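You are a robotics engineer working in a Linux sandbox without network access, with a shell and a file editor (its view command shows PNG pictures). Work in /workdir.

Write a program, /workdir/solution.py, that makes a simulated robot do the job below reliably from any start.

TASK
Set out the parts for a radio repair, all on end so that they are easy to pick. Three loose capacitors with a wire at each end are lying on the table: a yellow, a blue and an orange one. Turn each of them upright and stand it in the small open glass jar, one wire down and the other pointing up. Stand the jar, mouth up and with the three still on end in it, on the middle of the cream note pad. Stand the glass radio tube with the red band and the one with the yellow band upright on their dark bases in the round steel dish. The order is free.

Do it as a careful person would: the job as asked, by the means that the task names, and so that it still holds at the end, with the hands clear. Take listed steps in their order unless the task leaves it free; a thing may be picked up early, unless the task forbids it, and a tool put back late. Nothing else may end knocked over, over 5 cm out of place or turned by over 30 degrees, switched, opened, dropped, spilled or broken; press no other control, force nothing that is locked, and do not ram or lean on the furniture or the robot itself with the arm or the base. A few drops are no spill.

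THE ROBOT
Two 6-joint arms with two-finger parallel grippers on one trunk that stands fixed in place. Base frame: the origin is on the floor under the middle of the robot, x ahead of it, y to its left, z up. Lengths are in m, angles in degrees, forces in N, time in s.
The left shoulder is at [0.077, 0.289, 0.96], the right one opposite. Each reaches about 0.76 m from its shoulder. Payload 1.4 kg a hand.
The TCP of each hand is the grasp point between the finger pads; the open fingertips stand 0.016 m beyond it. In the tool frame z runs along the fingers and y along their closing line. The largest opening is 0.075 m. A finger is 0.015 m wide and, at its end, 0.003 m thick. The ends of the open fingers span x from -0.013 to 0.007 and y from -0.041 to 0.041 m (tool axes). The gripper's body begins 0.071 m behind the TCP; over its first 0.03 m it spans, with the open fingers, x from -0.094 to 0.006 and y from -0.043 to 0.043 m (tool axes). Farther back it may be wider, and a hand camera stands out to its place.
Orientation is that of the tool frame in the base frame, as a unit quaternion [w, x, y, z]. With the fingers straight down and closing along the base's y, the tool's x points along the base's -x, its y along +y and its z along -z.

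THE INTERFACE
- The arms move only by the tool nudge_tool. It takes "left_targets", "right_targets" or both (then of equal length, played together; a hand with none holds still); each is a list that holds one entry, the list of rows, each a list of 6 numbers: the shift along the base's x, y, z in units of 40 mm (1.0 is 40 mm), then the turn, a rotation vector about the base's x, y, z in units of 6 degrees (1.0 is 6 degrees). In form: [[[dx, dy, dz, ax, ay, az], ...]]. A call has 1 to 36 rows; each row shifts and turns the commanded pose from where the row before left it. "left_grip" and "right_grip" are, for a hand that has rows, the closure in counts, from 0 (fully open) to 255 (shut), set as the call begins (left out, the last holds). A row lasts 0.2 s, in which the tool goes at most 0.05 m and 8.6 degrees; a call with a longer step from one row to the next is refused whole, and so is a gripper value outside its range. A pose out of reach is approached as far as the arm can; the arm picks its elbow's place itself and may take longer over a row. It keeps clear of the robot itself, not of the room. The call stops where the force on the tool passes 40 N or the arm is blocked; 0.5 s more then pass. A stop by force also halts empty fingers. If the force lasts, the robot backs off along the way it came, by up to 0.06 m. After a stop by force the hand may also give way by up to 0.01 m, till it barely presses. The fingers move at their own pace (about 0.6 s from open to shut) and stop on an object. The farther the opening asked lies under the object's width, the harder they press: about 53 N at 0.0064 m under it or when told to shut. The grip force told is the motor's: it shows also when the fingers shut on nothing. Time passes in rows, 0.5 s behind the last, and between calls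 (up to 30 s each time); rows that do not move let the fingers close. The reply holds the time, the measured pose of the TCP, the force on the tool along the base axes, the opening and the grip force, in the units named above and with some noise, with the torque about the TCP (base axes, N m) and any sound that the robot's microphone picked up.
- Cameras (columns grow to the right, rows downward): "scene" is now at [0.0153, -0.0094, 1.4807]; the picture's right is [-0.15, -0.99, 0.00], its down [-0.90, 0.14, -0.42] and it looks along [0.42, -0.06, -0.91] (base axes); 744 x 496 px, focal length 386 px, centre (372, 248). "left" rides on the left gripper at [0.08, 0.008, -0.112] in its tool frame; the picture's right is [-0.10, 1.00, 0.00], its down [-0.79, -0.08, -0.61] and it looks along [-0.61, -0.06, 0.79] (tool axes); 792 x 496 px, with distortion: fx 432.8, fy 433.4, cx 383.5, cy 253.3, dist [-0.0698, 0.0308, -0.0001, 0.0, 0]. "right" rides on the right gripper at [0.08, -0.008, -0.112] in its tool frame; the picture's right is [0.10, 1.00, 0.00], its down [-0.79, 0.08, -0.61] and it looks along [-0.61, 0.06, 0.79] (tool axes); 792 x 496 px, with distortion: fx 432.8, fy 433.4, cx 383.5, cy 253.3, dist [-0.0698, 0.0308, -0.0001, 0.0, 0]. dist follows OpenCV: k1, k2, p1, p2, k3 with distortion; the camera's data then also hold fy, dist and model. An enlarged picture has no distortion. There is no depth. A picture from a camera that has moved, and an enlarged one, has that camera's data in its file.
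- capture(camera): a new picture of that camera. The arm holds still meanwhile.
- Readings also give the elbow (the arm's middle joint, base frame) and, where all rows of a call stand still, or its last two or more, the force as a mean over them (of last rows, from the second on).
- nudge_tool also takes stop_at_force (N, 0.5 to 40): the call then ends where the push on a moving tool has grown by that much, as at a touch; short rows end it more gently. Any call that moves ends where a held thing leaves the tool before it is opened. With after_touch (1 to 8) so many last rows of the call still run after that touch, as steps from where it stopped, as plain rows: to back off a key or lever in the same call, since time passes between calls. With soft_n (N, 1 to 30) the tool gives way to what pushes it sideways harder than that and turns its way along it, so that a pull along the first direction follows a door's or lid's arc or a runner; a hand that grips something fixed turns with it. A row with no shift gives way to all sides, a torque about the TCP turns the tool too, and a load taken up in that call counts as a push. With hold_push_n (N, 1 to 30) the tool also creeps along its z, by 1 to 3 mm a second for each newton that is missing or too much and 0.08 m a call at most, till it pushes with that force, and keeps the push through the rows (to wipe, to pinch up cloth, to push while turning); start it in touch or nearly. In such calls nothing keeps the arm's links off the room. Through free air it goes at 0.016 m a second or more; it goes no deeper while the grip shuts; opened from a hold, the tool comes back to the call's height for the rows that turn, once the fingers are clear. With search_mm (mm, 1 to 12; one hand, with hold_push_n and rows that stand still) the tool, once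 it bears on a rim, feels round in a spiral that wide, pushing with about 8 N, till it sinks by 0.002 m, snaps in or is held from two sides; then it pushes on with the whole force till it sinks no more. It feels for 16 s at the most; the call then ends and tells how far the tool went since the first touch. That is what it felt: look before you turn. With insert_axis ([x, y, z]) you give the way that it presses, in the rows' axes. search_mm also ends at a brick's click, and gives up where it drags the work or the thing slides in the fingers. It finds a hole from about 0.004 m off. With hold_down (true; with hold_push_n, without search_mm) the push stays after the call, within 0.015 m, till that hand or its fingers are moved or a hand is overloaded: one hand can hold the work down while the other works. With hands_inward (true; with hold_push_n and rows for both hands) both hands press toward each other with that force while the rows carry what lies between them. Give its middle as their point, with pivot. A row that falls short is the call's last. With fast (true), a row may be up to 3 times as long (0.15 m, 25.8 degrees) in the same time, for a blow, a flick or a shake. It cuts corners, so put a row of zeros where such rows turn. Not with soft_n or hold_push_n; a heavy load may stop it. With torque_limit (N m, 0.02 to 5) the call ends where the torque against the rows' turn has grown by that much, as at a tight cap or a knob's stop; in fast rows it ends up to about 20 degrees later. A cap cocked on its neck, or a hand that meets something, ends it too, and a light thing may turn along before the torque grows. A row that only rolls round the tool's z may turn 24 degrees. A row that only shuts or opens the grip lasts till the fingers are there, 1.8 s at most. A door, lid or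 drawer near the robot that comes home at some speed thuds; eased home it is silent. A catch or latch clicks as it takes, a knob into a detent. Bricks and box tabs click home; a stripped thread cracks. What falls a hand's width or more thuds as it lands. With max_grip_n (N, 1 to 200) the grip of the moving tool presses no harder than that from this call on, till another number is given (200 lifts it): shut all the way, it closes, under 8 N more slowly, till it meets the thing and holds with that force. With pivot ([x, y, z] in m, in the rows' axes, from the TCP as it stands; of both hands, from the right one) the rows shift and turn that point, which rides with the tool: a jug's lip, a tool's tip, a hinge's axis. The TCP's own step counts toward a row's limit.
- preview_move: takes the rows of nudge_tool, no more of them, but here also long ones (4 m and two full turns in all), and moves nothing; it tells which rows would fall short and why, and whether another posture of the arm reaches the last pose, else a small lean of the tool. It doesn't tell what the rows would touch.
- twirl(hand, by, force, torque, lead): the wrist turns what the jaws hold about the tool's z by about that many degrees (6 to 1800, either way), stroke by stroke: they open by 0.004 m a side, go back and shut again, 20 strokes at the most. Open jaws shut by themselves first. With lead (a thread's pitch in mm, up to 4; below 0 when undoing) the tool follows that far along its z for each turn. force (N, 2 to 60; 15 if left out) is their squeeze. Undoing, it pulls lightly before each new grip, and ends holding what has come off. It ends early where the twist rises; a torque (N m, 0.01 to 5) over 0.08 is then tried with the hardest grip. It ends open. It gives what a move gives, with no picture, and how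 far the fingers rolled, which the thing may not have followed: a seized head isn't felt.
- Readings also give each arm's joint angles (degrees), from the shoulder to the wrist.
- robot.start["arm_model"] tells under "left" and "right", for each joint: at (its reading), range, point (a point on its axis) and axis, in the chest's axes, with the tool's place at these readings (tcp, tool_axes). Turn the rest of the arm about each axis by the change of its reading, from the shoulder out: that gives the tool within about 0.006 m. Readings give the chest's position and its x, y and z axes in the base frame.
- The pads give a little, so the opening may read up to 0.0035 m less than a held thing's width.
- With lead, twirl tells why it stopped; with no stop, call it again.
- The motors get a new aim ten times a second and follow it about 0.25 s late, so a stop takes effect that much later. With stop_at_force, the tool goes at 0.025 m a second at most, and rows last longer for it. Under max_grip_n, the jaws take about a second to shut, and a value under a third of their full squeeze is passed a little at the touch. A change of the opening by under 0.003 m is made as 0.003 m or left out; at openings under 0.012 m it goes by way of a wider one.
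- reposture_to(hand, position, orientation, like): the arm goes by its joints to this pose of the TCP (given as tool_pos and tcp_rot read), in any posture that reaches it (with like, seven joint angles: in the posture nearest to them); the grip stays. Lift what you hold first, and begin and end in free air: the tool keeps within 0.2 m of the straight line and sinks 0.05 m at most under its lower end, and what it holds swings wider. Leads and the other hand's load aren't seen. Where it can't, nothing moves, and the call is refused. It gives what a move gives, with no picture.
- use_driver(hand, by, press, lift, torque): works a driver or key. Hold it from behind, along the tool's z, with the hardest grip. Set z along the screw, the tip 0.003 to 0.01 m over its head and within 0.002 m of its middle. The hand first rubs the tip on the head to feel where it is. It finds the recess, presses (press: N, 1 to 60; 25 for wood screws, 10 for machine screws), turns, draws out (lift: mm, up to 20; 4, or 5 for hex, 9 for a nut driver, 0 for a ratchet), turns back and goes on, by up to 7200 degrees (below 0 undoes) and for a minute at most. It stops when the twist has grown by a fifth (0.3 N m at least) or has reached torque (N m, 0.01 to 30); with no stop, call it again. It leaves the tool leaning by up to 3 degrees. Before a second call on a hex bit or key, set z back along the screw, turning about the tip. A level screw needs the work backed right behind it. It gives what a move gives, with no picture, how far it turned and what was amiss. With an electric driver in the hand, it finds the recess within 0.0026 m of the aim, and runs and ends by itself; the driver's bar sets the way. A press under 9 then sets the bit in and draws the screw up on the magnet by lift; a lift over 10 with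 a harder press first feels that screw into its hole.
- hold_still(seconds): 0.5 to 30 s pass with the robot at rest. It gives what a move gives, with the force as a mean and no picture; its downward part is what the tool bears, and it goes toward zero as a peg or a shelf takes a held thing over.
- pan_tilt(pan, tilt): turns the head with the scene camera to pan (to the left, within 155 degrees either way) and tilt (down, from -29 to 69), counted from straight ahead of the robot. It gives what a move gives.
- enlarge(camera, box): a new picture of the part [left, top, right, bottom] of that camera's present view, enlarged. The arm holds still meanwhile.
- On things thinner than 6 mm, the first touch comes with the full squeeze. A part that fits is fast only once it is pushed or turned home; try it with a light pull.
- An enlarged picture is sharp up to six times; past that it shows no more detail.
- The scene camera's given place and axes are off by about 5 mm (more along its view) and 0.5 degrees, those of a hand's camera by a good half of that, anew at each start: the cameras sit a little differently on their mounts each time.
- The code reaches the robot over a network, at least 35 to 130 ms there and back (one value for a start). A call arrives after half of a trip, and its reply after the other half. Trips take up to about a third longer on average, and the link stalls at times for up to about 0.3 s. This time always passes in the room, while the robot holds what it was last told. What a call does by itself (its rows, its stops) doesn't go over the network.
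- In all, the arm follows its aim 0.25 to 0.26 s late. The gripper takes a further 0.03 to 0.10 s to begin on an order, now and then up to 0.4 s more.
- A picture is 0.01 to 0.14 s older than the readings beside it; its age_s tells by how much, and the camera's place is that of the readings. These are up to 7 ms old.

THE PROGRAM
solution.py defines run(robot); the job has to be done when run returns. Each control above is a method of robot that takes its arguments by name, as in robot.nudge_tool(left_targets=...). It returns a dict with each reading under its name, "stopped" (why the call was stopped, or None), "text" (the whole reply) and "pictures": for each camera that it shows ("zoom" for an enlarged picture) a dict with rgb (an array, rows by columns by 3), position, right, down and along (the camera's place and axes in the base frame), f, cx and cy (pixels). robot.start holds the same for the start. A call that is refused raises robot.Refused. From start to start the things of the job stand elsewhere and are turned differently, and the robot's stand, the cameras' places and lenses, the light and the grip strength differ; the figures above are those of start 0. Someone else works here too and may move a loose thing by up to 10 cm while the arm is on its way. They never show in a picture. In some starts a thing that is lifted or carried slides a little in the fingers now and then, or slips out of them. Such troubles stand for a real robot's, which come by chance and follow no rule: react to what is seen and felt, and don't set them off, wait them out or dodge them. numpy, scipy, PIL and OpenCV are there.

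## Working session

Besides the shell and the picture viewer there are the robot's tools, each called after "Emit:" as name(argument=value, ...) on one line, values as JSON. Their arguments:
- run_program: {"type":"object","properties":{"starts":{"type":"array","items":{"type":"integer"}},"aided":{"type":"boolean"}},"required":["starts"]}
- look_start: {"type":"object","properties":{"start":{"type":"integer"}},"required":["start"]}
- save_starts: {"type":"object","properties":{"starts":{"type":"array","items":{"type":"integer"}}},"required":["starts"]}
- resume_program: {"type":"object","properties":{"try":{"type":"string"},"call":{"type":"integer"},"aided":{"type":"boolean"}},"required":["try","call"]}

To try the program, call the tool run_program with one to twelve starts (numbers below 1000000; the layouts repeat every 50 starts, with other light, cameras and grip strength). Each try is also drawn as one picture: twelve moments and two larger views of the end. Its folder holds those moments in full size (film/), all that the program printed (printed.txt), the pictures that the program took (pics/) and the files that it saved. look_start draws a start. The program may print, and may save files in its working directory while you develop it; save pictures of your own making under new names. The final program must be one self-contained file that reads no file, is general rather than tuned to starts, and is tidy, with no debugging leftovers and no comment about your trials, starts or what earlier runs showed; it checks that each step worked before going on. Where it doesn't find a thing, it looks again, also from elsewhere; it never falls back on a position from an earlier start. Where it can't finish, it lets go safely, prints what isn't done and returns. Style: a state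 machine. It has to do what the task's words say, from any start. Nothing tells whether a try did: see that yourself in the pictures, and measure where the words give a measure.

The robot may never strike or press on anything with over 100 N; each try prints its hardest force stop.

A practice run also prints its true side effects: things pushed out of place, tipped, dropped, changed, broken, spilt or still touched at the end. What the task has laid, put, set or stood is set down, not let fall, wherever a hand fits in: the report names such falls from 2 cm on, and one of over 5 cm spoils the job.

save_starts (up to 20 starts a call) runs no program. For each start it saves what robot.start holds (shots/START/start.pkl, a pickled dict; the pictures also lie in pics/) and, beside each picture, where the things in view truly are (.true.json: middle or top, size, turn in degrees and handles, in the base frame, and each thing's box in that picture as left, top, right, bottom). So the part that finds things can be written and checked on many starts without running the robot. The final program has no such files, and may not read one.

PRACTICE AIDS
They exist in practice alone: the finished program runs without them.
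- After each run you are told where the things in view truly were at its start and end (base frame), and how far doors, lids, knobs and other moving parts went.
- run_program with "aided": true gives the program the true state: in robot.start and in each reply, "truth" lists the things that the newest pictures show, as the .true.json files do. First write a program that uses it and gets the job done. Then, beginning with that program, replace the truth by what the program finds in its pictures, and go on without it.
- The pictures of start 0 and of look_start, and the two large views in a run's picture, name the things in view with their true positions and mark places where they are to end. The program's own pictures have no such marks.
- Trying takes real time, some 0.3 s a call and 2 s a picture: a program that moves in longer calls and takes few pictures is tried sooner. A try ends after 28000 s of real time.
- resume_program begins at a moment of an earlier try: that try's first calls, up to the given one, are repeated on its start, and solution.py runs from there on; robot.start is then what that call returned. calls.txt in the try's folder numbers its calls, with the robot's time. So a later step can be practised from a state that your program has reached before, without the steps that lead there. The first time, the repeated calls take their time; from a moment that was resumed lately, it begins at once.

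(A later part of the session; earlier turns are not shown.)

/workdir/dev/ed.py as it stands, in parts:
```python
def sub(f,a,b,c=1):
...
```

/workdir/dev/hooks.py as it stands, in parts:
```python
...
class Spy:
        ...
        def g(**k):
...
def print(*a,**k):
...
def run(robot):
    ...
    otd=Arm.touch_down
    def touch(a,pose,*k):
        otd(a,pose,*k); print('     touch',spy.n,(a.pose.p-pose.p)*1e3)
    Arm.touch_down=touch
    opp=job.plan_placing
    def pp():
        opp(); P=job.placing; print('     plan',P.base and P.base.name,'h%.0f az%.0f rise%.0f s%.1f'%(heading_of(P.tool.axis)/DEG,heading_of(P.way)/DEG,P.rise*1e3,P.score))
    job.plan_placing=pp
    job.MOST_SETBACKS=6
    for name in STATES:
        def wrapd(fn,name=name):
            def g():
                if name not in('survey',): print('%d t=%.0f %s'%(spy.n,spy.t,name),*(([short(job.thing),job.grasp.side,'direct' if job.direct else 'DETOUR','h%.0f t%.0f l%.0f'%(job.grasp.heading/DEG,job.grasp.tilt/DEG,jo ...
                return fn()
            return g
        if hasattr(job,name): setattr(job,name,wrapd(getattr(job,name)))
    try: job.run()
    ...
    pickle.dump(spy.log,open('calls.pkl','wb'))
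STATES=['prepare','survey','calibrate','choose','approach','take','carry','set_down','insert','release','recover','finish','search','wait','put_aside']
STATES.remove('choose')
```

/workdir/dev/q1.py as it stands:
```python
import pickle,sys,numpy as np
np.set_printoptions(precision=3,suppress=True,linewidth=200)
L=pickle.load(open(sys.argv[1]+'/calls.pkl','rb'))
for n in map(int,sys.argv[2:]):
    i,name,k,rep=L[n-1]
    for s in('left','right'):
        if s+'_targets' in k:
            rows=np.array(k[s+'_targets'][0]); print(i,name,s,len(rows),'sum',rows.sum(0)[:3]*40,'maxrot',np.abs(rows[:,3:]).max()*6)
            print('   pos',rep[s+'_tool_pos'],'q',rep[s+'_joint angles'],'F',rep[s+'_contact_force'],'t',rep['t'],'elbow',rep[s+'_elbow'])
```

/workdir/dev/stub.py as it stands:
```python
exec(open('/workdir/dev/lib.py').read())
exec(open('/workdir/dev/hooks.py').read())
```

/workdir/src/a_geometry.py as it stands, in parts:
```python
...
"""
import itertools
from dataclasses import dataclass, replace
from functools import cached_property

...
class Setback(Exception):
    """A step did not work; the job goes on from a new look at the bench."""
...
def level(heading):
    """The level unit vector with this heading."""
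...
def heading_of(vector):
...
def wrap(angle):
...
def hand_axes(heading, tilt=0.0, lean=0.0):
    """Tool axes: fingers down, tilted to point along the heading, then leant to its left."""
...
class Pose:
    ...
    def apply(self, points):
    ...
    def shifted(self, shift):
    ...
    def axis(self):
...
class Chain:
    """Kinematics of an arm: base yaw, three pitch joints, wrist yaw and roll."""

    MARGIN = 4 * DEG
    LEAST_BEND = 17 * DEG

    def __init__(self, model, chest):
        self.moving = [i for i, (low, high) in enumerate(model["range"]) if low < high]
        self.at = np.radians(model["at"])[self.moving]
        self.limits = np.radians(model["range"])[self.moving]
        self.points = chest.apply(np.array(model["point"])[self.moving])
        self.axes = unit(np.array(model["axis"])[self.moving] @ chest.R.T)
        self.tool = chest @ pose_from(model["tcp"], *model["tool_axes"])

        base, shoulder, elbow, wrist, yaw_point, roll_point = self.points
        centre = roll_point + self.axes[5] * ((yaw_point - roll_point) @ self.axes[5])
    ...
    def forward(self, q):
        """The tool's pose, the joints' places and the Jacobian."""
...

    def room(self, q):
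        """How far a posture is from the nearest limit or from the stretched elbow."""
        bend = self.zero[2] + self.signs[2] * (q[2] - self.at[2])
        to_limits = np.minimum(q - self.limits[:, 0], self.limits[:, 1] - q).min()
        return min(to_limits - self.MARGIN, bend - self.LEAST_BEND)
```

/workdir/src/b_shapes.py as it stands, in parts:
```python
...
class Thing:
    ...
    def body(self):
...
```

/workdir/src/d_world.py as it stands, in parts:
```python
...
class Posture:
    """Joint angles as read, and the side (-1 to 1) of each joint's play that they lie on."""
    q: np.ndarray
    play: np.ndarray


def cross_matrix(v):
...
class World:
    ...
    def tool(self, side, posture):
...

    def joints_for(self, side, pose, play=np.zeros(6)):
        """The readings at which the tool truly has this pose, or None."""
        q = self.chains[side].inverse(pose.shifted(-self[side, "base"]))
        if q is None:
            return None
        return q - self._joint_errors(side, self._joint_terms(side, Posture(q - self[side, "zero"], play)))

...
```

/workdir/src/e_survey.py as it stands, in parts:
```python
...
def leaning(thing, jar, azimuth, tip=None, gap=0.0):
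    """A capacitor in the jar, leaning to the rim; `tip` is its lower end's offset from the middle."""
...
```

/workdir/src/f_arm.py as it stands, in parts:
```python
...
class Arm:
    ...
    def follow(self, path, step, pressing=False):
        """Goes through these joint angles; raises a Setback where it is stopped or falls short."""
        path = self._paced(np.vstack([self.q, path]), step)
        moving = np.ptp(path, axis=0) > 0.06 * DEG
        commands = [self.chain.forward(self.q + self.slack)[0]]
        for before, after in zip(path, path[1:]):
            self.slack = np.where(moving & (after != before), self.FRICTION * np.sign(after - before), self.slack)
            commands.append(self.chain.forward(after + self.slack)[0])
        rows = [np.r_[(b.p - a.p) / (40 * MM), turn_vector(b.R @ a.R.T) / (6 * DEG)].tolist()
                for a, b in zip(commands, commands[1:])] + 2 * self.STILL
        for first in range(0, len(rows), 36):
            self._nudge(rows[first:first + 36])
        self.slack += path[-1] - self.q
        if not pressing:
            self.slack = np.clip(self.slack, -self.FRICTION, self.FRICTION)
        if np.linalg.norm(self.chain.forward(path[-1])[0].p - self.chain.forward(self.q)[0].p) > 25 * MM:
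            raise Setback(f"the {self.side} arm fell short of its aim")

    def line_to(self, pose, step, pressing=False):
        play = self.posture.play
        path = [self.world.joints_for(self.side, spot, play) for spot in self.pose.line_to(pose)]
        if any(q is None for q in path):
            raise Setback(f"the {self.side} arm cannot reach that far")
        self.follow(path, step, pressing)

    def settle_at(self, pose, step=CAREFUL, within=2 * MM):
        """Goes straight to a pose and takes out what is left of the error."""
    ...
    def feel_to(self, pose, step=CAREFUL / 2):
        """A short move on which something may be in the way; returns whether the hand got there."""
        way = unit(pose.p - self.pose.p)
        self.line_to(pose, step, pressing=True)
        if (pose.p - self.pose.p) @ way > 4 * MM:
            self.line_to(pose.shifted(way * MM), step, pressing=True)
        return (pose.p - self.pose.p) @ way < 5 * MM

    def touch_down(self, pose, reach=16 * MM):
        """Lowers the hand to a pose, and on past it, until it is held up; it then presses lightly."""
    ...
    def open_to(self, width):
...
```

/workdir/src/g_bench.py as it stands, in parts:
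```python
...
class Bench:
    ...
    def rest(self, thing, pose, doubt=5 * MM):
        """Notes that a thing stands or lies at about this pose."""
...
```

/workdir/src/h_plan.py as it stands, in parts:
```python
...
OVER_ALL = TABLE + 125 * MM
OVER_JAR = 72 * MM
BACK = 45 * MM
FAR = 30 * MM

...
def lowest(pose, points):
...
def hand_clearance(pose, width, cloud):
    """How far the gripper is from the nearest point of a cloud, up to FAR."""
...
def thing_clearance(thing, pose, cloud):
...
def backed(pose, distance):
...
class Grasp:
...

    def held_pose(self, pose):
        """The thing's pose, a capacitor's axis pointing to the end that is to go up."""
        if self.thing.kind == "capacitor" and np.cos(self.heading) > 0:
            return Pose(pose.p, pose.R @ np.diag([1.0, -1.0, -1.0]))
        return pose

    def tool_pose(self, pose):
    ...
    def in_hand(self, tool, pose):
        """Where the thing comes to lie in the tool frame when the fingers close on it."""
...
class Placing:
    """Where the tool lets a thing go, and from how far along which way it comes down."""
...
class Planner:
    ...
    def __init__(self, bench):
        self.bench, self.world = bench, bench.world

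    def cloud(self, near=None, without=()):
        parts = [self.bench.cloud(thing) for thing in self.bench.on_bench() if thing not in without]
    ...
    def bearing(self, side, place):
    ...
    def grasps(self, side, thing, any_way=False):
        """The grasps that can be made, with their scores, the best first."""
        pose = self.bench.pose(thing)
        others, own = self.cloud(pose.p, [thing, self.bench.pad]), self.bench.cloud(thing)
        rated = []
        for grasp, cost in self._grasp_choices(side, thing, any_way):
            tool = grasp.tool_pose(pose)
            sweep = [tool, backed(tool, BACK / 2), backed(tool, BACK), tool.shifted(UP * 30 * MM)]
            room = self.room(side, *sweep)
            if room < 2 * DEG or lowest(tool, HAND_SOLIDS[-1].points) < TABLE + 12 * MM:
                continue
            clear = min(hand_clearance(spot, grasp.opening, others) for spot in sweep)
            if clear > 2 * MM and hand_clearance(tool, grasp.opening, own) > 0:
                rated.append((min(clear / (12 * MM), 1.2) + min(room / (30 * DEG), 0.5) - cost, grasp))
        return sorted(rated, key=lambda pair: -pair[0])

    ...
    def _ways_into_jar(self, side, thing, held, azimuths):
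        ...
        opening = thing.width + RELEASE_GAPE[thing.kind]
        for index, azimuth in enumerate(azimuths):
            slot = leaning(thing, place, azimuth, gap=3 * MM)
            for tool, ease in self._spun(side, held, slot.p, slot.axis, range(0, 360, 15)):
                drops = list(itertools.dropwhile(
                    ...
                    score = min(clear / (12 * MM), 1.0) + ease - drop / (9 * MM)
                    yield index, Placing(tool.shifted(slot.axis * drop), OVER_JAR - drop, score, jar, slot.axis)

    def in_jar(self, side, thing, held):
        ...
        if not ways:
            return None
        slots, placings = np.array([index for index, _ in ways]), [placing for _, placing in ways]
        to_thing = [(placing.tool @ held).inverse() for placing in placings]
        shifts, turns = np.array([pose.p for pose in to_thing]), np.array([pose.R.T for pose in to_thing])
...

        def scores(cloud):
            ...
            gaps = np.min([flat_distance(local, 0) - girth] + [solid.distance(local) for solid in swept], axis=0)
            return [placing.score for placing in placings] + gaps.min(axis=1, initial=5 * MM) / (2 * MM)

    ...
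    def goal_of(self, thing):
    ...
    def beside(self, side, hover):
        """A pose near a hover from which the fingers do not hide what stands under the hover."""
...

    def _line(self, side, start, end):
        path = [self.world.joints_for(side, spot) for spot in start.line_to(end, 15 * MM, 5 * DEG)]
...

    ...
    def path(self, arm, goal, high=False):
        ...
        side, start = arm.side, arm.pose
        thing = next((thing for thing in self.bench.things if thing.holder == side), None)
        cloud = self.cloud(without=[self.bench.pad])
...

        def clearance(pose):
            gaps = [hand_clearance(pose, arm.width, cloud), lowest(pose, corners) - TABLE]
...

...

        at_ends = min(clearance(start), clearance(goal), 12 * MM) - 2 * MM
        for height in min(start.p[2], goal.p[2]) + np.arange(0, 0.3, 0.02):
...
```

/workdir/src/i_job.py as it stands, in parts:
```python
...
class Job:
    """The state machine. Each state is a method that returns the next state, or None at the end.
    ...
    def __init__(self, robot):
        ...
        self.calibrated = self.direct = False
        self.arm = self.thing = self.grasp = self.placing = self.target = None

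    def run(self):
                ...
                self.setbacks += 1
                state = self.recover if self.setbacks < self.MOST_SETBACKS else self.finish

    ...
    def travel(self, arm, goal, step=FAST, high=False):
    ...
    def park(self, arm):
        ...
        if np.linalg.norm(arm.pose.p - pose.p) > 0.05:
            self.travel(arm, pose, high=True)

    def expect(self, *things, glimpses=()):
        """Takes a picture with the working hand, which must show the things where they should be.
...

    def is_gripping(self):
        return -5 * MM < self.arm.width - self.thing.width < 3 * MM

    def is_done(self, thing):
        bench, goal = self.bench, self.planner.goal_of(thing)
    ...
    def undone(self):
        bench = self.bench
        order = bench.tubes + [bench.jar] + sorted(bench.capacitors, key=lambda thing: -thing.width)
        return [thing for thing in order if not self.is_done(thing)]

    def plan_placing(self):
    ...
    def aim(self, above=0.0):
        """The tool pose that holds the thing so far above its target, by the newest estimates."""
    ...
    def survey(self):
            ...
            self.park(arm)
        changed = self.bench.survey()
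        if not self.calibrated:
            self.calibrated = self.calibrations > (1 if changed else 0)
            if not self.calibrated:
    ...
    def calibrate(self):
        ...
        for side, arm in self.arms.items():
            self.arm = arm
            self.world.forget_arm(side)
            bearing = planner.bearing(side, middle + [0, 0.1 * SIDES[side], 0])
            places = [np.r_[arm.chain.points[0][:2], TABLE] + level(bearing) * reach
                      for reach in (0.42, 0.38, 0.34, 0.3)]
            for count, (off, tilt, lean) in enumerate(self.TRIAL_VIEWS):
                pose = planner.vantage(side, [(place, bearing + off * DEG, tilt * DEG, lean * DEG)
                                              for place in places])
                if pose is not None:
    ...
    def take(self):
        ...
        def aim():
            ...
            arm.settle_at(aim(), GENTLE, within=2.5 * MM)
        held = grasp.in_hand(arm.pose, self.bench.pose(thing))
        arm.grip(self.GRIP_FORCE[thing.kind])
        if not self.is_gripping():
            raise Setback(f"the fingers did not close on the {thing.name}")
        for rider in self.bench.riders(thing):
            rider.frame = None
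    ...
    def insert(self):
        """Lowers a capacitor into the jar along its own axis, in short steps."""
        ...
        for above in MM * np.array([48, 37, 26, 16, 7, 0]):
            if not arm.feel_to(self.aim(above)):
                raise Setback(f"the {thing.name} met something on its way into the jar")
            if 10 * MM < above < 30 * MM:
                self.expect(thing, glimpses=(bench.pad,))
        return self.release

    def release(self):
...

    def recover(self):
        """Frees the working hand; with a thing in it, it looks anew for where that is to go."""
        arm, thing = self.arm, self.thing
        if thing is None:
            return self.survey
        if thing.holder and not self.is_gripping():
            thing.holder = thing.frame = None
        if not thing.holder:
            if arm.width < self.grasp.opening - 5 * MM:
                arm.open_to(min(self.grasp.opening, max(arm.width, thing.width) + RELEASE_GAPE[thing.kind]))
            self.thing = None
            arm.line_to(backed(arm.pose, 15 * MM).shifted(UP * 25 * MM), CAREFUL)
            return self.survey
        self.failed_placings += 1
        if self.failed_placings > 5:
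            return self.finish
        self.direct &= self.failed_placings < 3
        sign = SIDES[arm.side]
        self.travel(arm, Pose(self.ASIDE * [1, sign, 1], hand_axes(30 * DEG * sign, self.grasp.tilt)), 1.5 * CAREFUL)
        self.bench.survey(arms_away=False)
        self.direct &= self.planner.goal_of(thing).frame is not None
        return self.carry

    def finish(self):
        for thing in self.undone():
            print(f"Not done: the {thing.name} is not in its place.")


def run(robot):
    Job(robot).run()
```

```bash
cd /workdir; python - <<'E'
import pickle
L=pickle.load(open('runs/013_start4/calls.pkl','rb'))
for n,name,k,rep in L[134:146]:
    print(n,name,{a:b for a,b in k.items() if 'targets' not in a},rep.get('left_tool_pos'),rep.get('left_width'),rep.get('left_gripper_force'),[ (t['centre'],t['yaw']) for t in rep.get('truth') or [] if 'dipped' in t['name']])
E
tail -22 runs/013_start6/log.txt | cut -c1-170;  grep -B8 -A12 Setback runs/013_start8/log.txt | cut -c1-170
```

```text
135 capture {'camera': 'left'} None None None [([0.353, -0.096, 0.767], 86.0)]
136 nudge_tool {} [0.3469, -0.1068, 0.7957] 0.033 0.0 [([0.353, -0.096, 0.767], 86.0)]
137 nudge_tool {} [0.349, -0.1066, 0.797] 0.033 0.1 [([0.353, -0.096, 0.767], 86.0)]
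138 nudge_tool {} [0.3474, -0.1038, 0.7941] 0.033 0.0 [([0.353, -0.096, 0.767], 86.0)]
139 nudge_tool {} [0.347, -0.1042, 0.7887] 0.033 0.0 [([0.353, -0.096, 0.767], 86.0)]
140 nudge_tool {'max_grip_n': 20, 'left_grip': 255} [0.3485, -0.1051, 0.7888] 0.0227 17.2 [([0.353, -0.096, 0.767], 86.0)]
141 nudge_tool {'left_grip': 157} [0.346, -0.1047, 0.7885] 0.0285 0.1 [([0.353, -0.096, 0.767], 86.0)]
142 nudge_tool {} [0.3464, -0.0966, 0.8211] 0.0285 0.0 [([0.351, -0.095, 0.767], 87.0)]
143 nudge_tool {} [0.2428, 0.5192, 1.006] 0.0285 0.0 [([0.351, -0.095, 0.767], 87.0)]
144 enlarge {'camera': 'scene', 'box': [np.float64(124.74399999999997), np.float64(165.58133333333333), np.float64(372.0), np.float64(330.4186666666667)]} None None None [([0.351, -0.095, 0.767], 87.0)]
145 enlarge {'camera': 'scene', 'box': [372.0, np.float64(165.58133333333333), np.float64(619.2560000000001), np.float64(330.4186666666667)]} None None None [([0.351, -0.095, 0.767], 87.0)]
146 nudge_tool {'left_grip': 146} [0.2431, 0.5193, 1.0054] 0.0317 0.1 [([0.351, -0.095, 0.767], 87.0)]
   246 look l found pad,cY cY(1.0 1.6 5.2 tilt 10/97) jar(1.8 1.2 -0.0)
     feel 248 [-0.1 -1.7 -1.8]
     feel 249 [-0.7 -2.2 -2.8]
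     feel 250 [-0.7 -1.1 -5.1]
   251 look l found pad,cY cY(0.4 1.1 5.1 tilt 9/97) jar(1.8 1.2 -0.0)
     feel 252 [-0.9 -1.7 -2.9]
   253 look l found pad,cY cY(0.3 1.6 6.1 tilt 9/97) jar(1.8 1.2 -0.1)
     feel 254 [ 2.  -2.3 -0.2]
     feel 255 [ 1.3 -2.7 -1.2]
255 t=480 release
   259 look l found cB,cO,cY,jar,pad cY(1.4 5.0 -1.4 tilt 11/96) jar(0.8 2.2 -0.0)
   259 look l found cB,cO,cY,jar,pad cY(1.4 5.1 -1.3 tilt 11/96) jar(0.8 2.4 -0.0)
Setback: no clear path for the left arm.
259 t=486 recover
Setback: no clear path for the left arm.
259 t=486 recover
Setback: no clear path for the left arm.
259 t=486 recover
Setback: no clear path for the left arm.
259 t=486 finish
END jar-pad [ 0  2 28] caps [ 8  0 46]/64 [-5  8 47]/97 [ -3 -11  51]/96 tubes [28 -4 35]/0 [-8 23 40]/0
END calls 259 t 486.5 real 723 {'pan_tilt': 1, 'nudge_tool': 568, 'enlarge': 17, 'capture': 108}
     feel 163 [0.1 1.  0.8]
163 t=316 release
   167 look l found cB,cO,cY cB(1.5 -5.0 1.6 tilt 5/76) jar(-0.8 -3.6 -0.2)
   167 look l found cB,cO,cY cB(1.5 -5.1 1.6 tilt 6/76) jar(-0.8 -3.6 -0.2)
   170 survey changed [] lost [] 
170 t=328 approach cY left direct h0 t35 l8
   173 look l found cY cY(1.0 -4.9 -0.2) jar(-1.1 -3.6 -0.2)
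   175 look l found  MISSED cY cY(-48.0 -89.9 -0.2) jar(-1.1 -3.6 -0.2)
Setback: the yellow capacitor is not seen where it should be.
175 t=343 recover
   179 survey changed ['cY'] lost [] cY(0.8 -3.9 -0.0)
179 t=353 approach cY left direct h168 t46 l-8
   182 look l found cY cY(0.7 -4.0 -0.0) jar(-1.0 -3.7 -0.2)
   184 look l found cY cY(0.6 -4.0 0.0) jar(-1.0 -3.8 -0.2)
184 t=368 take
   189 look l found cY cY(0.5 -4.0 0.0) jar(-1.0 -3.8 -0.2)
     touch 193 [1.4 0.2 0.9]
   196 look l found cY cY(0.3 -5.4 1.3 tilt 89/5) jar(-1.0 -3.8 -0.2)
196 t=386 carry w 9.5
     plan jar h-54 az160 rise58 s2.0
   199 look l found cB,cO,jar,pad,cY cY(-1.4 -3.9 4.9 tilt 9/98) jar(-0.9 -3.8 -0.2)
```

```bash
cd /workdir; python dev/q1.py runs/013_start6 255 257 258; python dev/mont.py 2 0.8 runs/013_start4/ov/135_left.jpg runs/013_start4/ov/152_left.jpg runs/013_start4/ov/159_left.jpg runs/013_start6/ov/259_left.jpg; cat dev/plan1.py | head -40
```

```text
255 nudge_tool left 5 sum [-0.565  0.683 -8.384] maxrot 0.36973064733406114
   pos [0.4358, 0.3821, 0.8311] q [12.3, 50.0, 0.0, 97.5, 49.4, 145.5, -68.3] F [-0.9, -0.5, 2.2] t 479.8 elbow [0.277, 0.2531, 1.13]
257 nudge_tool left 13 sum [ -1.862 -12.633  63.76 ] maxrot 0.8036026268584652
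   pos [0.4303, 0.3742, 0.8858] q [13.7, 42.5, 0.0, 96.9, 59.8, 145.5, -66.4] F [-1.5, 1.6, -1.5] t 484.7 elbow [0.2529, 0.2531, 1.1549]
258 nudge_tool left 6 sum [  5.996 -68.337  11.658] maxrot 1.191810983980692
   pos [0.4382, 0.3053, 0.9055] q [22.9, 49.1, 0.0, 81.2, 80.2, 141.9, -51.9] F [-4.4, 3.1, 0.7] t 486.5 elbow [0.2619, 0.2151, 1.1329]
exec(open('/workdir/dev/lib.py').read())
import json
class Fake:
    def __init__(s,i):
        s.start=pickle.load(open(f'shots/{i}/start.pkl','rb')); s.T={}
        for c in('scene','left','right'):
            s.T.update({t['name']:t for t in json.load(open(f'shots/{i}/pics/000_{c}.true.json'))['things']})
def setup(i):
    r=Fake(i); b=Bench(r)
    dflt={'note pad':(.45,.3),'dish':(.45,-.33)}
    for t in b.things:
        if TN[t.name] in r.T: b.rest(t,true_pose(t,r.T))
        elif t.name in dflt: b.rest(t,standing(np.array(dflt[t.name])))
    pts=[]
    for n,t in r.T.items():
        if n not in TN.values() and 'centre' in t and 'size' in t:
            sz=np.array(t['size']); sz[0]=.03 if sz[0]==.093 else sz[0]
            pts.append(Pose(np.array(t['centre']),turn(UP*t['yaw']*DEG)).apply(box(np.linspace(-.5,.5,9),np.linspace(-.5,.5,5),(.5,))*sz))
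    b.clutter=np.vstack(pts); free=np.ones((len(MAP_X),len(MAP_Y)),np.uint8); c=cell_of(b.clutter); c=c[(c[:,0]<len(MAP_X))]; free[c[:,0],c[:,1]]=0
    edge=r.T['jar lid']['centre'][0]-.33 if 'jar lid' in r.T else .32
    free[MAP_X<edge+.018]=0; free[MAP_X>.7]=0; b.room=cv2.distanceTransform(free,cv2.DIST_L2,3)*CELL
    return r,b
if __name__=='__main__':
  for i in range(int(sys.argv[1]),int(sys.argv[2])):
    r,b=setup(i); pl=Planner(b); o=[]; t0=time.time()
    for th in b.tubes+[b.jar]+[b.capacitors[k] for k in(1,0,2)]:
        if th.frame is None or pl.goal_of(th).frame is None: o.append('?'); continue
        for k in range(3):
            g,direct=pl.choose_grasp(th)
            if g is None: o.append('FAIL '+th.name+str(np.round(b.pose(th).p[:2],2).tolist())); break
            pose=b.pose(th); held=g.in_hand(g.tool_pose(pose),pose); P=(pl.at_goal if direct else pl.on_free_spot)(g.side,th,held)
            sc=[s for s,x in pl.grasps(g.side,th,not direct) if x==g][0]
            o.append('%s%s%s t%d l%d %.1f/%.1f'%('' if direct else 'MOVE ',th.colour[0],g.side[0].upper(),g.tilt/DEG,g.lean/DEG,sc,P.score))
            new=P.tool@held
            if direct and th.kind=='capacitor':
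                tip=new.apply(-UP*WIRE_END); drop=tip[2]-b.pose(b.jar).p[2]-JAR_FLOOR; o[-1]+=' d%.0f h%d'%(drop*1e3,heading_of(P.tool.axis)/DEG); ax=unit(UP+unit(new.axis*[1,1,0])*.19); new=Pose(tip-UP*drop+ax*WIRE_END,axes_along(ax))
            b.rest(th,new)
            if direct: break
    print(i,' | '.join(o),'%.0fs'%(time.time()-t0),flush=True)
```

View /workdir/v.png

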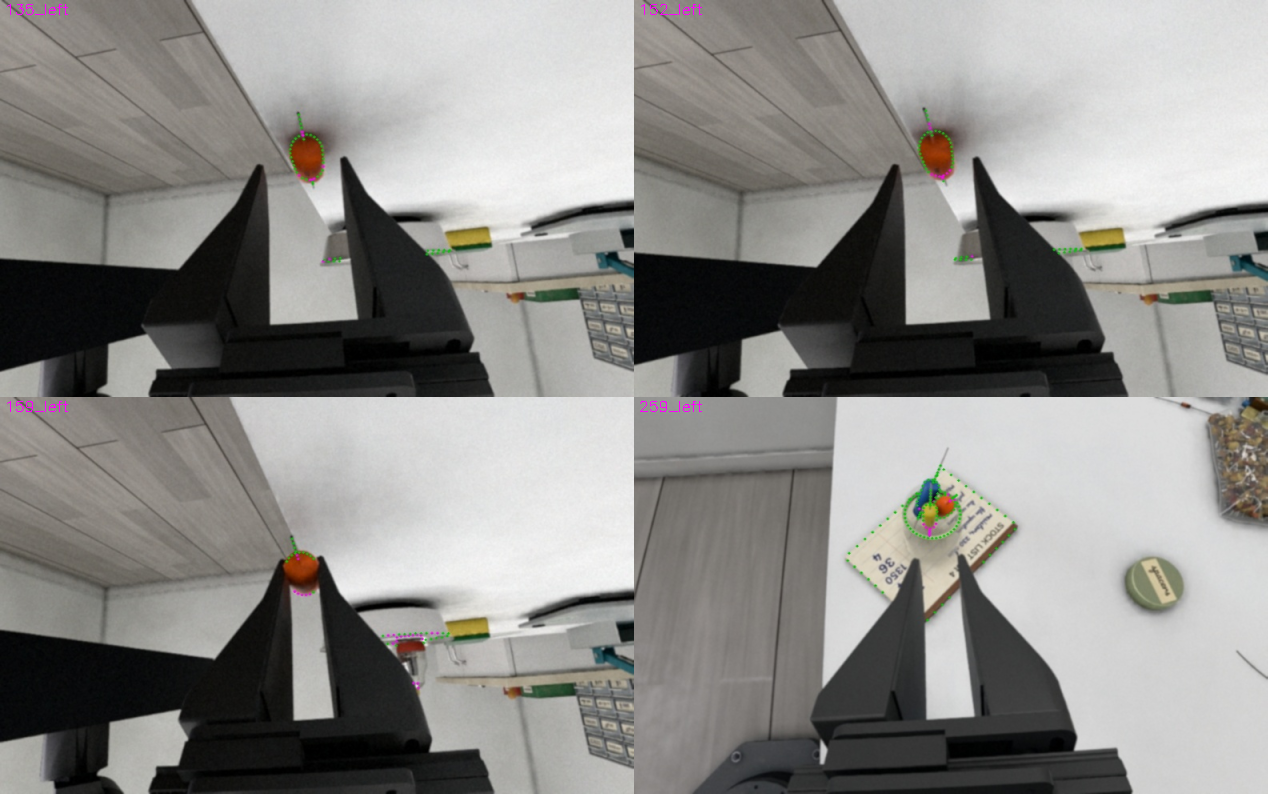

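```bash
cd /workdir; cat dev/ed.py; cat > /tmp/e1.py <<'E'
import sys; sys.path.insert(0,'/workdir/dev')
from ed import sub
sub('a','''    LEAST_BEND = 17 * DEG
''','''    LEAST_BEND = 17 * DEG
    HAND_BALLS = MM * np.array([(-8, 0, -17, 34), (-40, 0, -75, 59), (-61, 0, -187, 46), (83, 0, -122, 18)])
    BODY_BOXES = MM * np.array([(0, 168, 434, 865, 5), (300, 59, 0, 968, 75)])
''')
sub('a','''    def room(self, q):
        """How far a posture is from the nearest limit or from the stretched elbow."""
        bend = self.zero[2] + self.signs[2] * (q[2] - self.at[2])
        to_limits = np.minimum(q - self.limits[:, 0], self.limits[:, 1] - q).min()
        return min(to_limits - self.MARGIN, bend - self.LEAST_BEND)''','''    def body_gap(self, q):
        """How far the hand is from the robot's stand and from the arms' bases."""
        x, y, z = self.forward(q)[0].apply(self.HAND_BALLS[:, :3]).T
        gaps = [np.linalg.norm(np.maximum([x - front, abs(abs(y) - middle) - half_width, z - top], 0), axis=0) - skin
                for middle, front, half_width, top, skin in self.BODY_BOXES]
        return (np.array(gaps) - self.HAND_BALLS[:, 3]).min()

    def room(self, q):
        """How far, as an angle, a posture is from a limit, the stretched elbow or the robot's body."""
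        bend = self.zero[2] + self.signs[2] * (q[2] - self.at[2])
        to_limits = np.minimum(q - self.limits[:, 0], self.limits[:, 1] - q).min()
        room = min(to_limits - self.MARGIN, bend - self.LEAST_BEND)
        return room if room < -self.MARGIN else min(room, self.body_gap(q) * DEG / (2 * MM))''')
# paths
old=open('/workdir/src/h_plan.py').read()
i=old.index('    def _line(self'); j=old.index('        thing = next((thing for thing in self.bench.things if thing.holder == side)')
k=old.index('        at_ends = min(')
new=old[:i]+'''    def _climb(self, side, q):
        """Postures that lift the tool by steps: straight up, drawn in, or else by the shoulder alone."""
        chain, path = self.bench.chains[side], [q]
        for _ in range(20):
            pose, least = self.world.tool(side, Posture(path[-1])), min(chain.room(path[-1]), 0.0)
            inward = -level(self.bearing(side, pose.p))
            steps = (self.world.joints_for(side, pose.shifted((UP + inward * pull) * 15 * MM))
                     for pull in (0.0, 0.5, 1.0))
            path.append(next((q for q in steps if q is not None and chain.room(q) >= least),
                             path[-1] + np.eye(6)[1] * chain.signs[1] * 2 * DEG))
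        return path

    def _crossings(self, side, first, last):
        """The ways between two postures that the arm can go: straight, and by its joints."""
        chain = self.bench.chains[side]
        start, end = (self.world.tool(side, Posture(q)) for q in (first, last))
        straight = [self.world.joints_for(side, spot) for spot in start.line_to(end, 15 * MM, 5 * DEG)]
        swung = list(np.linspace(first, last, 2 + int(np.abs(last - first).max() / (3 * DEG)))[1:])
        least = min(chain.room(first), chain.room(last), 0.0) - 2 * DEG
        return [path for path in (straight, swung) if all(q is not None and chain.room(q) > least for q in path)]

    def path(self, arm, goal, high=False):
        """Joint angles to a pose: up, across and down, as low as is clear, or over all things."""
        side = arm.side
'''+old[j:old.index('        def clearance(pose):')]+'''        def pose_at(q):
            return self.world.tool(side, Posture(q))

        def clearance(pose):
            gaps = [hand_clearance(pose, arm.width, cloud), lowest(pose, corners) - TABLE]
            if thing:
                held = pose @ self.world.pose(thing)
                gaps += [thing_clearance(thing, held, cloud), lowest(held, thing.surface) - TABLE]
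            return min(gaps)

        def is_clear(path, margin, floor=0.0):
            return all(clearance(pose) > margin and lowest(pose, corners) > floor for pose in map(pose_at, path))

        end = self.world.joints_for(side, goal)
        if end is None:
            raise Setback(f"the {side} arm cannot reach that far")
        climbs = [self._climb(side, q) for q in (arm.q, end)]
        heights = [np.array([pose_at(q).p[2] for q in climb]) for climb in climbs]
        at_ends = min(clearance(arm.pose), clearance(goal), 12 * MM) - 2 * MM
        for height in min(heights[0][0], heights[1][0]) + np.arange(-5 * MM, 0.3, 15 * MM):
            up, down = (climb[:1 + np.count_nonzero(levels < height)] for climb, levels in zip(climbs, heights))
            if not is_clear(down, at_ends):
                break
            short = np.linalg.norm(pose_at(down[-1]).p - pose_at(up[-1]).p) < 0.15
            for across in self._crossings(side, up[-1], down[-1]):
                if is_clear(across, at_ends if short else 12 * MM, (OVER_ALL - 5 * MM) * high):
                    return up[1:] + across + down[-2::-1]
        raise Setback(f"no clear path for the {side} arm")
'''
open('/workdir/src/h_plan.py','w').write(new)
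sub('d','''    play: np.ndarray

''','''    play: np.ndarray = 0.0

''')
sub('d','def joints_for(self, side, pose, play=np.zeros(6)):','def joints_for(self, side, pose, play=0.0):')
# rim gap
sub('h','''        for index, azimuth in enumerate(azimuths):
            slot = leaning(thing, place, azimuth, gap=3 * MM)
''','''        for (index, azimuth), gap in itertools.product(enumerate(azimuths), RIM_GAPS):
            slot = leaning(thing, place, azimuth, level(azimuth) * (RIM_GAPS[0] - gap), gap)
''')
sub('h','''yield index, Placing(tool.shifted(slot.axis * drop), OVER_JAR - drop, score, jar, slot.axis)''','''yield index, gap, Placing(tool.shifted(slot.axis * drop), OVER_JAR - drop, score, jar, slot.axis)''')
sub('h','''        slots, placings = np.array([index for index, _ in ways]), [placing for _, placing in ways]
''','''        slots, rim_gaps, placings = zip(*ways)
        slots = np.array(slots)
''')
sub('h','''            return [placing.score for placing in placings] + gaps.min(axis=1, initial=5 * MM) / (2 * MM)''',
'''            gaps = np.minimum(gaps.min(axis=1, initial=FAR), rim_gaps)
            return [placing.score for placing in placings] + gaps / (2 * MM)''')
sub('h','''OVER_JAR = 72 * MM
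''','''OVER_JAR = 72 * MM
RIM_GAPS = (5.5 * MM, 3.5 * MM)
''')
# failures
sub('h','''        self.bench, self.world = bench, bench.world
''','''        self.bench, self.world = bench, bench.world
        self.failed_grasps = []
''')
sub('h','''            if clear > 2 * MM and hand_clearance(tool, grasp.opening, own) > 0:
''','''            cost += 0.5 * sum(grasp.is_like(other) for other in self.failed_grasps)
            if clear > 2 * MM and hand_clearance(tool, grasp.opening, own) > 0:
''')
sub('h','''    def held_pose(self, pose):''','''    def is_like(self, other):
        return (self.side, self.thing) == (other.side, other.thing) and abs(wrap(self.heading - other.heading)) < 20 * DEG

    def held_pose(self, pose):''')
sub('f','''        if not pressing:
            self.slack = np.clip(self.slack, -self.FRICTION, self.FRICTION)
''','''        if not pressing:
            self._learn_offset()
''')
sub('f','''    def line_to(self, pose, step, pressing=False):''','''    def _learn_offset(self):
        """In free air, what a joint lags beyond its friction is an offset that later commands keep."""
        self.slack = np.clip(self.slack, -self.FRICTION, self.FRICTION)

    def line_to(self, pose, step, pressing=False):''')
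sub('f','''        return (pose.p - self.pose.p) @ way < 5 * MM
''','''        short = (pose.p - self.pose.p) @ way
        if short < 3 * MM:
            self._learn_offset()
        return short < 5 * MM
''')
E
python /tmp/e1.py; sed -n '/def path/,$p' src/h_plan.py | head -12
```

```text
def sub(f,a,b,c=1):
    f='/workdir/'+f if '/' in f else [g for g in __import__('glob').glob('/workdir/src/*.py') if g.split('/')[-1].startswith(f)][0]
    s=open(f).read(); assert a in s,(f,a); open(f,'w').write(s.replace(a,b,c))
    def path(self, arm, goal, high=False):
        """Joint angles to a pose: up, across and down, as low as is clear, or over all things."""
        side = arm.side
        thing = next((thing for thing in self.bench.things if thing.holder == side), None)
        cloud = self.cloud(without=[self.bench.pad])
        corners = hand_corners(arm.width)

        def pose_at(q):
            return self.world.tool(side, Posture(q))

        def clearance(pose):
            gaps = [hand_clearance(pose, arm.width, cloud), lowest(pose, corners) - TABLE]
```

```bash
cd /workdir; cat > /tmp/e2.py <<'E'
import sys; sys.path.insert(0,'/workdir/dev')
from ed import sub
sub('h','def _climb(','def climb('); sub('h','self._climb(','self.climb(')
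sub('a','import itertools\n','import itertools\nfrom contextlib import suppress\n')
s=open('/workdir/src/i_job.py').read()
i=s.index('    def recover(self):'); j=s.index('def run(robot):')
s=s[:i]+'''    def recover(self):
        thing = self.thing
        if thing is None:
            self.lift()
            return self.survey
        if not thing.holder:
            self.planner.failed_grasps.append(self.grasp)
            return self.withdraw
        if self.arm.width < thing.width / 2:
            thing.holder = thing.frame = None
            return self.withdraw
        self.failed_placings += 1
        self.direct &= self.failed_placings < 4
        return self.look_anew if self.failed_placings < 6 and self.setbacks < self.MOST_SETBACKS else self.put_back

    def withdraw(self):
        """Frees the empty hand from whatever is between its fingers."""
        arm, thing, self.thing = self.arm, self.thing, None
        if arm.width < self.grasp.opening - 5 * MM:
            arm.open_to(min(self.grasp.opening, max(arm.width, thing.width) + RELEASE_GAPE[thing.kind]))
        arm.line_to(backed(arm.pose, 15 * MM).shifted(UP * 25 * MM), CAREFUL)
        return self.survey

    def look_anew(self):
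        """Carries the held thing aside, so that the head camera sees where it is to go."""
        arm, bench, sign = self.arm, self.bench, SIDES[self.arm.side]
        held = arm.pose @ bench.pose(self.thing)
        sunk = TABLE + OVER_JAR - lowest(held, self.thing.surface)
        if self.thing.kind == "capacitor" and held.axis[2] > 0.9 and sunk > 0:
            arm.line_to(arm.pose.shifted(held.axis * sunk), CAREFUL / 2)
        self.travel(arm, Pose(self.ASIDE * [1, sign, 1], hand_axes(30 * DEG * sign, self.grasp.tilt)), 1.5 * CAREFUL)
        bench.survey(arms_away=False)
        self.direct &= self.planner.goal_of(self.thing).frame is not None
        return self.carry

    def put_back(self):
        """Lowers the held thing by feel where it was taken or, failing that, where the hand is."""
        arm, taken_at, self.taken_at = self.arm, self.taken_at, None
        if taken_at:
            self.travel(arm, taken_at.shifted(UP * 25 * MM), 1.5 * CAREFUL)
        with suppress(Setback):
            arm.touch_down(arm.pose, reach=arm.pose.p[2] - TABLE + 15 * MM)
        self.thing.holder = self.thing.frame = None
        return self.withdraw

    def finish(self):
        for thing in self.undone():
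            print(f"Not done: the {thing.name} is not in its place.")


'''+s[j:]
open('/workdir/src/i_job.py','w').write(s)
sub('i','''                state = self.recover if self.setbacks < self.MOST_SETBACKS else self.finish''','''                state = self.recover if self.setbacks < self.MOST_SETBACKS + 5 else self.finish''')
sub('i','''self.arm = self.thing = self.grasp = self.placing = self.target = None''','''self.arm = self.thing = self.grasp = self.taken_at = self.placing = self.target = None''')
sub('i','''            self.travel(arm, pose, high=True)

    def expect''','''            self.arm = arm
            self.travel(arm, pose, high=True)

    def lift(self):
        if self.arm and self.arm.pose.p[2] < self.PARKED[2]:
            self.arm.follow(self.planner.climb(self.arm.side, self.arm.q)[1:4], CAREFUL)

    def expect''')
sub('i','''    def is_gripping(self):
        return -5 * MM < self.arm.width - self.thing.width < 3 * MM

''','')
sub('i','''        held = grasp.in_hand(arm.pose, self.bench.pose(thing))
        arm.grip(self.GRIP_FORCE[thing.kind])
        if not self.is_gripping():
            raise Setback(f"the fingers did not close on the {thing.name}")
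''','''        return self.grip

    def grip(self):
        """Shuts the fingers; where a fingertip catches on the bench, once more a little higher."""
        arm, thing = self.arm, self.thing
        for higher in (False, True):
            if higher:
                arm.line_to(arm.pose.shifted(UP * 2 * MM), GENTLE)
            self.taken_at = arm.pose
            arm.grip(self.GRIP_FORCE[thing.kind])
            if arm.width < thing.width + 3 * MM:
                break
        if not -5 * MM < arm.width - thing.width < 3 * MM:
            raise Setback(f"the fingers did not close on the {thing.name}")
        held = self.grasp.in_hand(self.taken_at, self.bench.pose(thing))
''')
sub('i','''        changed = self.bench.survey()
''','''        changed = self.bench.survey()
        self.planner.failed_grasps = [grasp for grasp in self.planner.failed_grasps if grasp.thing not in changed]
''')
sub('i','''        bench = self.bench
        for thing in sorted(self.undone(), key=lambda thing: self.tries[thing] // 3):''','''        bench = self.bench
        if self.setbacks >= self.MOST_SETBACKS:
            return self.finish
        for thing in sorted(self.undone(), key=lambda thing: self.tries[thing] // 3):''')
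sub('i','''            if not arm.feel_to(self.aim(above)):
                raise Setback(f"the {thing.name} met something on its way into the jar")
            if 10 * MM < above < 30 * MM:
                self.expect(thing, glimpses=(bench.pad,))
        return self.release
''','''            if not (arm.feel_to(self.aim(above)) or above < 20 * MM and self.ease_past_rim(above)):
                raise Setback(f"the {thing.name} met something on its way into the jar")
            if 10 * MM < above < 30 * MM:
                self.expect(thing, glimpses=(bench.pad,))
        return self.release

    def ease_past_rim(self, above):
        """Lifts a capacitor's body off the jar's rim and lowers it nearer to the middle."""
        self.target = self.target.shifted(-level(heading_of(self.placing.way)) * 4 * MM)
        self.arm.line_to(self.aim(above + 14 * MM), GENTLE)
        self.arm.settle_at(self.aim(above + 12 * MM), GENTLE)
        return self.arm.feel_to(self.aim(above))
''')
sub('dev/hooks.py',"'wait','put_aside'","'withdraw','look_anew','put_back','ease_past_rim'")
sub('dev/hooks.py',"def g():\n                if name not in","def g(*a):\n                if name not in")
sub('dev/hooks.py',"return fn()","return fn(*a)")
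sub('dev/hooks.py',"job.MOST_SETBACKS=6","job.MOST_SETBACKS=7")
sub('dev/plan1.py',"            new=P.tool@held\n","""            new=P.tool@held
            class A: side=g.side; width=g.opening
            def go(a,z,**k):
                A.q=b.world.joints_for(g.side,a); A.pose=a
                try: pl.path(A,z,**k)
                except Setback as e: o[-1]+=' NOPATH'+str(np.round(z.p,2).tolist())
            sg=SIDES[g.side]; park=Pose(Job.PARKED*[1,sg,1],hand_axes(40*DEG*sg)); tp=g.tool_pose(pose)
            go(park,backed(tp,BACK)); b.world.put(th,held,np.ones(6)*1e-3,holder=g.side); A.width=th.width
            hov=P.tool.shifted(P.way*P.rise); hov=pl.beside(g.side,hov) if P.base is b.jar else hov
            go(tp.shifted(UP*.025),hov); aside=Pose(Job.ASIDE*[1,sg,1],hand_axes(30*DEG*sg,g.tilt)); go(hov,aside); b.rest(th,new); go(hov if P.base is b.jar else backed(P.tool,BACK),park,high=True)
""")
E
python /tmp/e2.py; export OMP_NUM_THREADS=1 OPENBLAS_NUM_THREADS=1; (timeout 570 python dev/plan1.py 0 15 > /tmp/p1.txt 2>&1 &) ; timeout 570 python dev/plan1.py 15 30 > /tmp/p2.txt 2>&1; sleep 20; cat /tmp/p1.txt /tmp/p2.txt
```

```text
0 rR t29 l0 1.7/1.7 | yR t29 l0 1.7/1.3 | oL t40 l0 1.6/1.7 | oL t46 l-8 1.3/3.6 d6 h-76 | bL t40 l0 1.3/1.4 d14 h-69 | yL t40 l0 1.7/2.1 d10 h-79 7s
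1 rR t29 l0 1.7/1.7 | yR t29 l0 1.6/1.3 | oL t29 l0 1.7/1.7 | oL t40 l0 1.7/3.4 d8 h-88 | bL t40 l0 1.7/2.0 d10 h-80 | yL t35 l0 1.3/1.9 d12 h-71 7s
2 rR t29 l0 1.7/1.7 | yR t29 l0 1.7/1.3 | oL t40 l0 1.6/1.7 | oL t40 l0 1.7/3.4 d8 h-76 | bL t40 l0 1.7/1.5 d14 h-69 | yL t40 l0 1.5/2.2 d12 h-77 7s
3 rR t29 l0 1.7/1.7 | yR t29 l0 1.7/1.3 | oL t40 l0 1.6/1.7 | oL t46 l8 1.2/3.6 d6 h-76 | bL t40 l0 1.7/1.4 d14 h-54 | yL t40 l0 1.7/2.1 d10 h-79 6s
4 rR t29 l0 1.7/1.7 | yR t29 l0 1.7/1.3 | oL t29 l0 1.7/1.7 | oL t40 l0 1.7/3.4 d8 h-72 | bL t35 l0 1.6/1.5 d14 h-65 | yL t40 l0 1.7/2.2 d12 h-73 7s
5 rR t29 l0 1.7/1.7 | yR t29 l0 1.7/1.3 | oL t29 l0 1.7/1.7 | oL t40 l0 1.7/3.4 d8 h-88 | bL t40 l0 1.7/2.0 d10 h-66 | yL t35 l0 1.6/1.9 d12 h-44 7s
6 rR t29 l0 1.7/1.7 | yR t29 l0 1.7/1.3 | oL t29 l0 1.7/1.7 | oL t35 l0 1.6/3.1 d10 h-59 | bL t35 l0 1.6/1.6 d14 h-64 | yL t40 l8 1.4/2.3 d12 h-42 6s
7 rR t29 l0 1.6/1.7 | yR t29 l0 1.7/1.3 | oL t29 l0 1.7/1.7 | oL t40 l0 1.7/3.4 d8 h-88 | bL t35 l0 1.2/1.5 d14 h-80 | yL t40 l0 1.7/2.2 d12 h-73 8s
8 rR t29 l0 1.7/1.7 | ? | oL t29 l0 1.7/1.7 | oL t40 l0 1.7/3.4 d8 h-76 | bL t40 l0 1.7/1.5 d14 h-54 | yL t40 l8 1.0/2.2 d12 h-77 6s
9 rR t29 l0 1.7/1.7 | yR t29 l0 1.7/1.3 | oL t29 l0 1.7/1.7 | oL t40 l0 1.7/3.4 d8 h59 | bL t35 l0 1.5/1.4 d14 h55 | yL t35 l0 1.2/2.1 d12 h77 7s
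10 rR t29 l0 1.7/1.7 | yR t29 l0 1.7/1.3 | oR t48 l0 1.4/1.7 | MOVE oR t45 l0 1.6/1.3 | oL t40 l0 1.7/3.4 d8 h72 | bL t40 l0 1.4/1.6 d14 h66 | yL t40 l0 1.7/2.3 d12 h59 8s
11 rR t29 l0 1.7/1.7 | yR t29 l0 1.7/1.3 | oL t29 l0 1.7/1.7 | MOVE oR t45 l0 1.6/1.0 | oL t40 l0 1.7/3.4 d8 h72 | bL t40 l0 1.7/1.6 d14 h66 | yL t40 l0 1.7/2.3 d12 h73 8s
12 rR t29 l0 1.7/1.7 | yR t29 l0 1.7/1.3 | oL t29 l0 1.7/1.7 | oL t40 l0 1.7/3.4 d8 h-76 | bL t35 l0 1.4/1.5 d14 h-55 | yL t40 l0 1.7/2.2 d12 h-77 7s
13 rR t29 l0 1.7/1.7 | ? | oL t29 l0 1.7/1.7 | oL t40 l0 1.7/3.4 d8 h-72 | bL t40 l0 1.7/2.0 d10 h-66 | yL t40 l8 1.0/2.1 d10 h-71 5s
14 rR t29 l0 1.7/1.7 | yR t29 l0 1.7/1.3 | oL t29 l0 1.7/1.7 | oL t46 l-8 0.9/3.6 d6 h76 | bL t40 l0 1.7/1.5 d14 h79 | yL t40 l-8 1.0/2.1 d10 h54 6s
15 rR t29 l0 1.6/1.7 | yR t29 l0 1.7/1.3 | oL t29 l0 1.7/1.7 | oL t40 l0 1.7/3.4 d8 h-88 | bL t35 l0 1.4/1.5 d14 h-80 | yL t40 l0 1.7/2.2 d12 h-73 7s
16 rR t29 l0 1.7/1.7 | yR t29 l0 1.7/1.3 | oL t29 l0 1.7/1.7 | oL t35 l0 1.5/3.1 d10 h-76 | bL t40 l0 1.7/1.6 d14 h-69 | yL t40 l0 1.7/2.3 d12 h-77 7s
17 rR t29 l0 1.6/1.7 | yR t29 l0 1.6/1.3 | oL t29 l0 1.7/1.7 | oL t35 l0 1.4/3.1 d10 h-59 | bL t40 l0 1.7/1.6 d14 h-41 | yL t40 l0 1.7/2.1 d10 h-66 8s
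18 rR t29 l0 1.6/1.7 | yR t29 l0 1.7/1.3 | oL t40 l0 1.6/1.7 | oL t40 l-8 1.4/3.4 d8 h-92 | bL t40 l0 1.7/1.5 d14 h-69 | yL t46 l8 0.8/2.2 d12 h-78 7s
19 rR t29 l0 1.7/1.7 | yR t29 l0 1.7/1.3 | oL t40 l0 1.6/1.7 | oL t40 l8 1.4/3.4 d8 h-78 | bL t35 l0 1.6/1.6 d14 h-77 | yL t40 l8 1.4/2.3 d14 h54 6s
20 rR t29 l0 1.4/1.7 | yR t29 l0 1.7/1.3 | oL t29 l0 1.7/1.7 | oL t40 l8 1.4/3.4 d8 h-92 | bL t35 l0 1.5/1.5 d14 h-70 | yL t40 l0 1.7/2.2 d12 h-77 6s
21 rR t29 l0 1.7/1.7 | yR t29 l0 1.6/1.3 | oL t29 l0 1.6/1.7 | oL t40 l0 1.7/3.4 d8 h-59 | bL t40 l0 1.7/1.5 d14 h-51 | yL t35 l0 1.5/2.1 d12 h-42 6s
22 rR t29 l0 1.5/1.7 | yR t40 l0 1.6/1.3 | oL t29 l0 1.7/1.7 | oL t40 l0 1.7/3.4 d8 h-72 | bL t40 l0 1.7/2.0 d10 h-66 | yL t40 l0 1.7/2.1 d10 h-71 6s
23 rR t29 l0 1.5/1.7 | yR t29 l0 1.7/1.3 | oL t29 l0 1.7/1.7 | oL t35 l-8 0.6/2.9 d12 h-87 | bL t35 l0 1.4/1.7 d14 h-95 | yL t35 l8 1.4/2.5 d14 h-89 6s
24 rR t29 l0 1.6/1.7 | yR t29 l0 1.7/1.3 | oL t29 l0 1.7/1.7 | oL t40 l0 1.7/3.4 d8 h59 | bL t40 l0 1.7/1.6 d14 h65 | yL t40 l0 1.7/2.1 d10 h54 7s
25 rR t29 l0 1.7/1.7 | yR t29 l0 1.7/1.3 | oL t29 l0 1.7/1.7 | MOVE oR t45 l0 1.6/0.7 | oL t40 l0 1.7/3.4 d8 h59 | bL t35 l0 1.6/1.4 d14 h55 | yL t46 l0 1.6/2.2 d12 h78 8s
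26 rR t29 l0 1.7/1.7 | ? | oL t29 l0 1.7/1.7 | oL t40 l0 1.7/3.4 d8 h-76 | bL t40 l0 1.7/1.5 d14 h-69 | yL t40 l8 1.4/2.2 d12 h-77 5s
27 rR t29 l0 1.7/1.7 | yR t29 l0 1.6/1.3 | oL t29 l0 1.7/1.7 | oL t40 l0 1.7/3.4 d8 h-76 | MOVE bL t14 l0 1.3/1.7 | bL t40 l0 1.7/1.5 d14 h-54 | yL t40 l0 1.7/2.2 d12 h-77 9s
28 rR t40 l0 1.5/1.7 | yR t29 l0 1.7/1.3 | oL t29 l0 1.7/1.7 | oL t40 l0 1.7/3.4 d8 h72 | bL t40 l0 1.7/1.6 d14 h66 | yL t40 l0 1.7/2.3 d12 h73 6s
29 rR t29 l0 1.7/1.7 | yR t29 l0 1.7/1.3 | oL t29 l0 1.6/1.7 | oL t46 l-8 0.7/3.6 d6 h-76 | bL t35 l0 1.4/1.4 d14 h-70 | yL t40 l0 1.7/2.1 d10 h-79 6s
```

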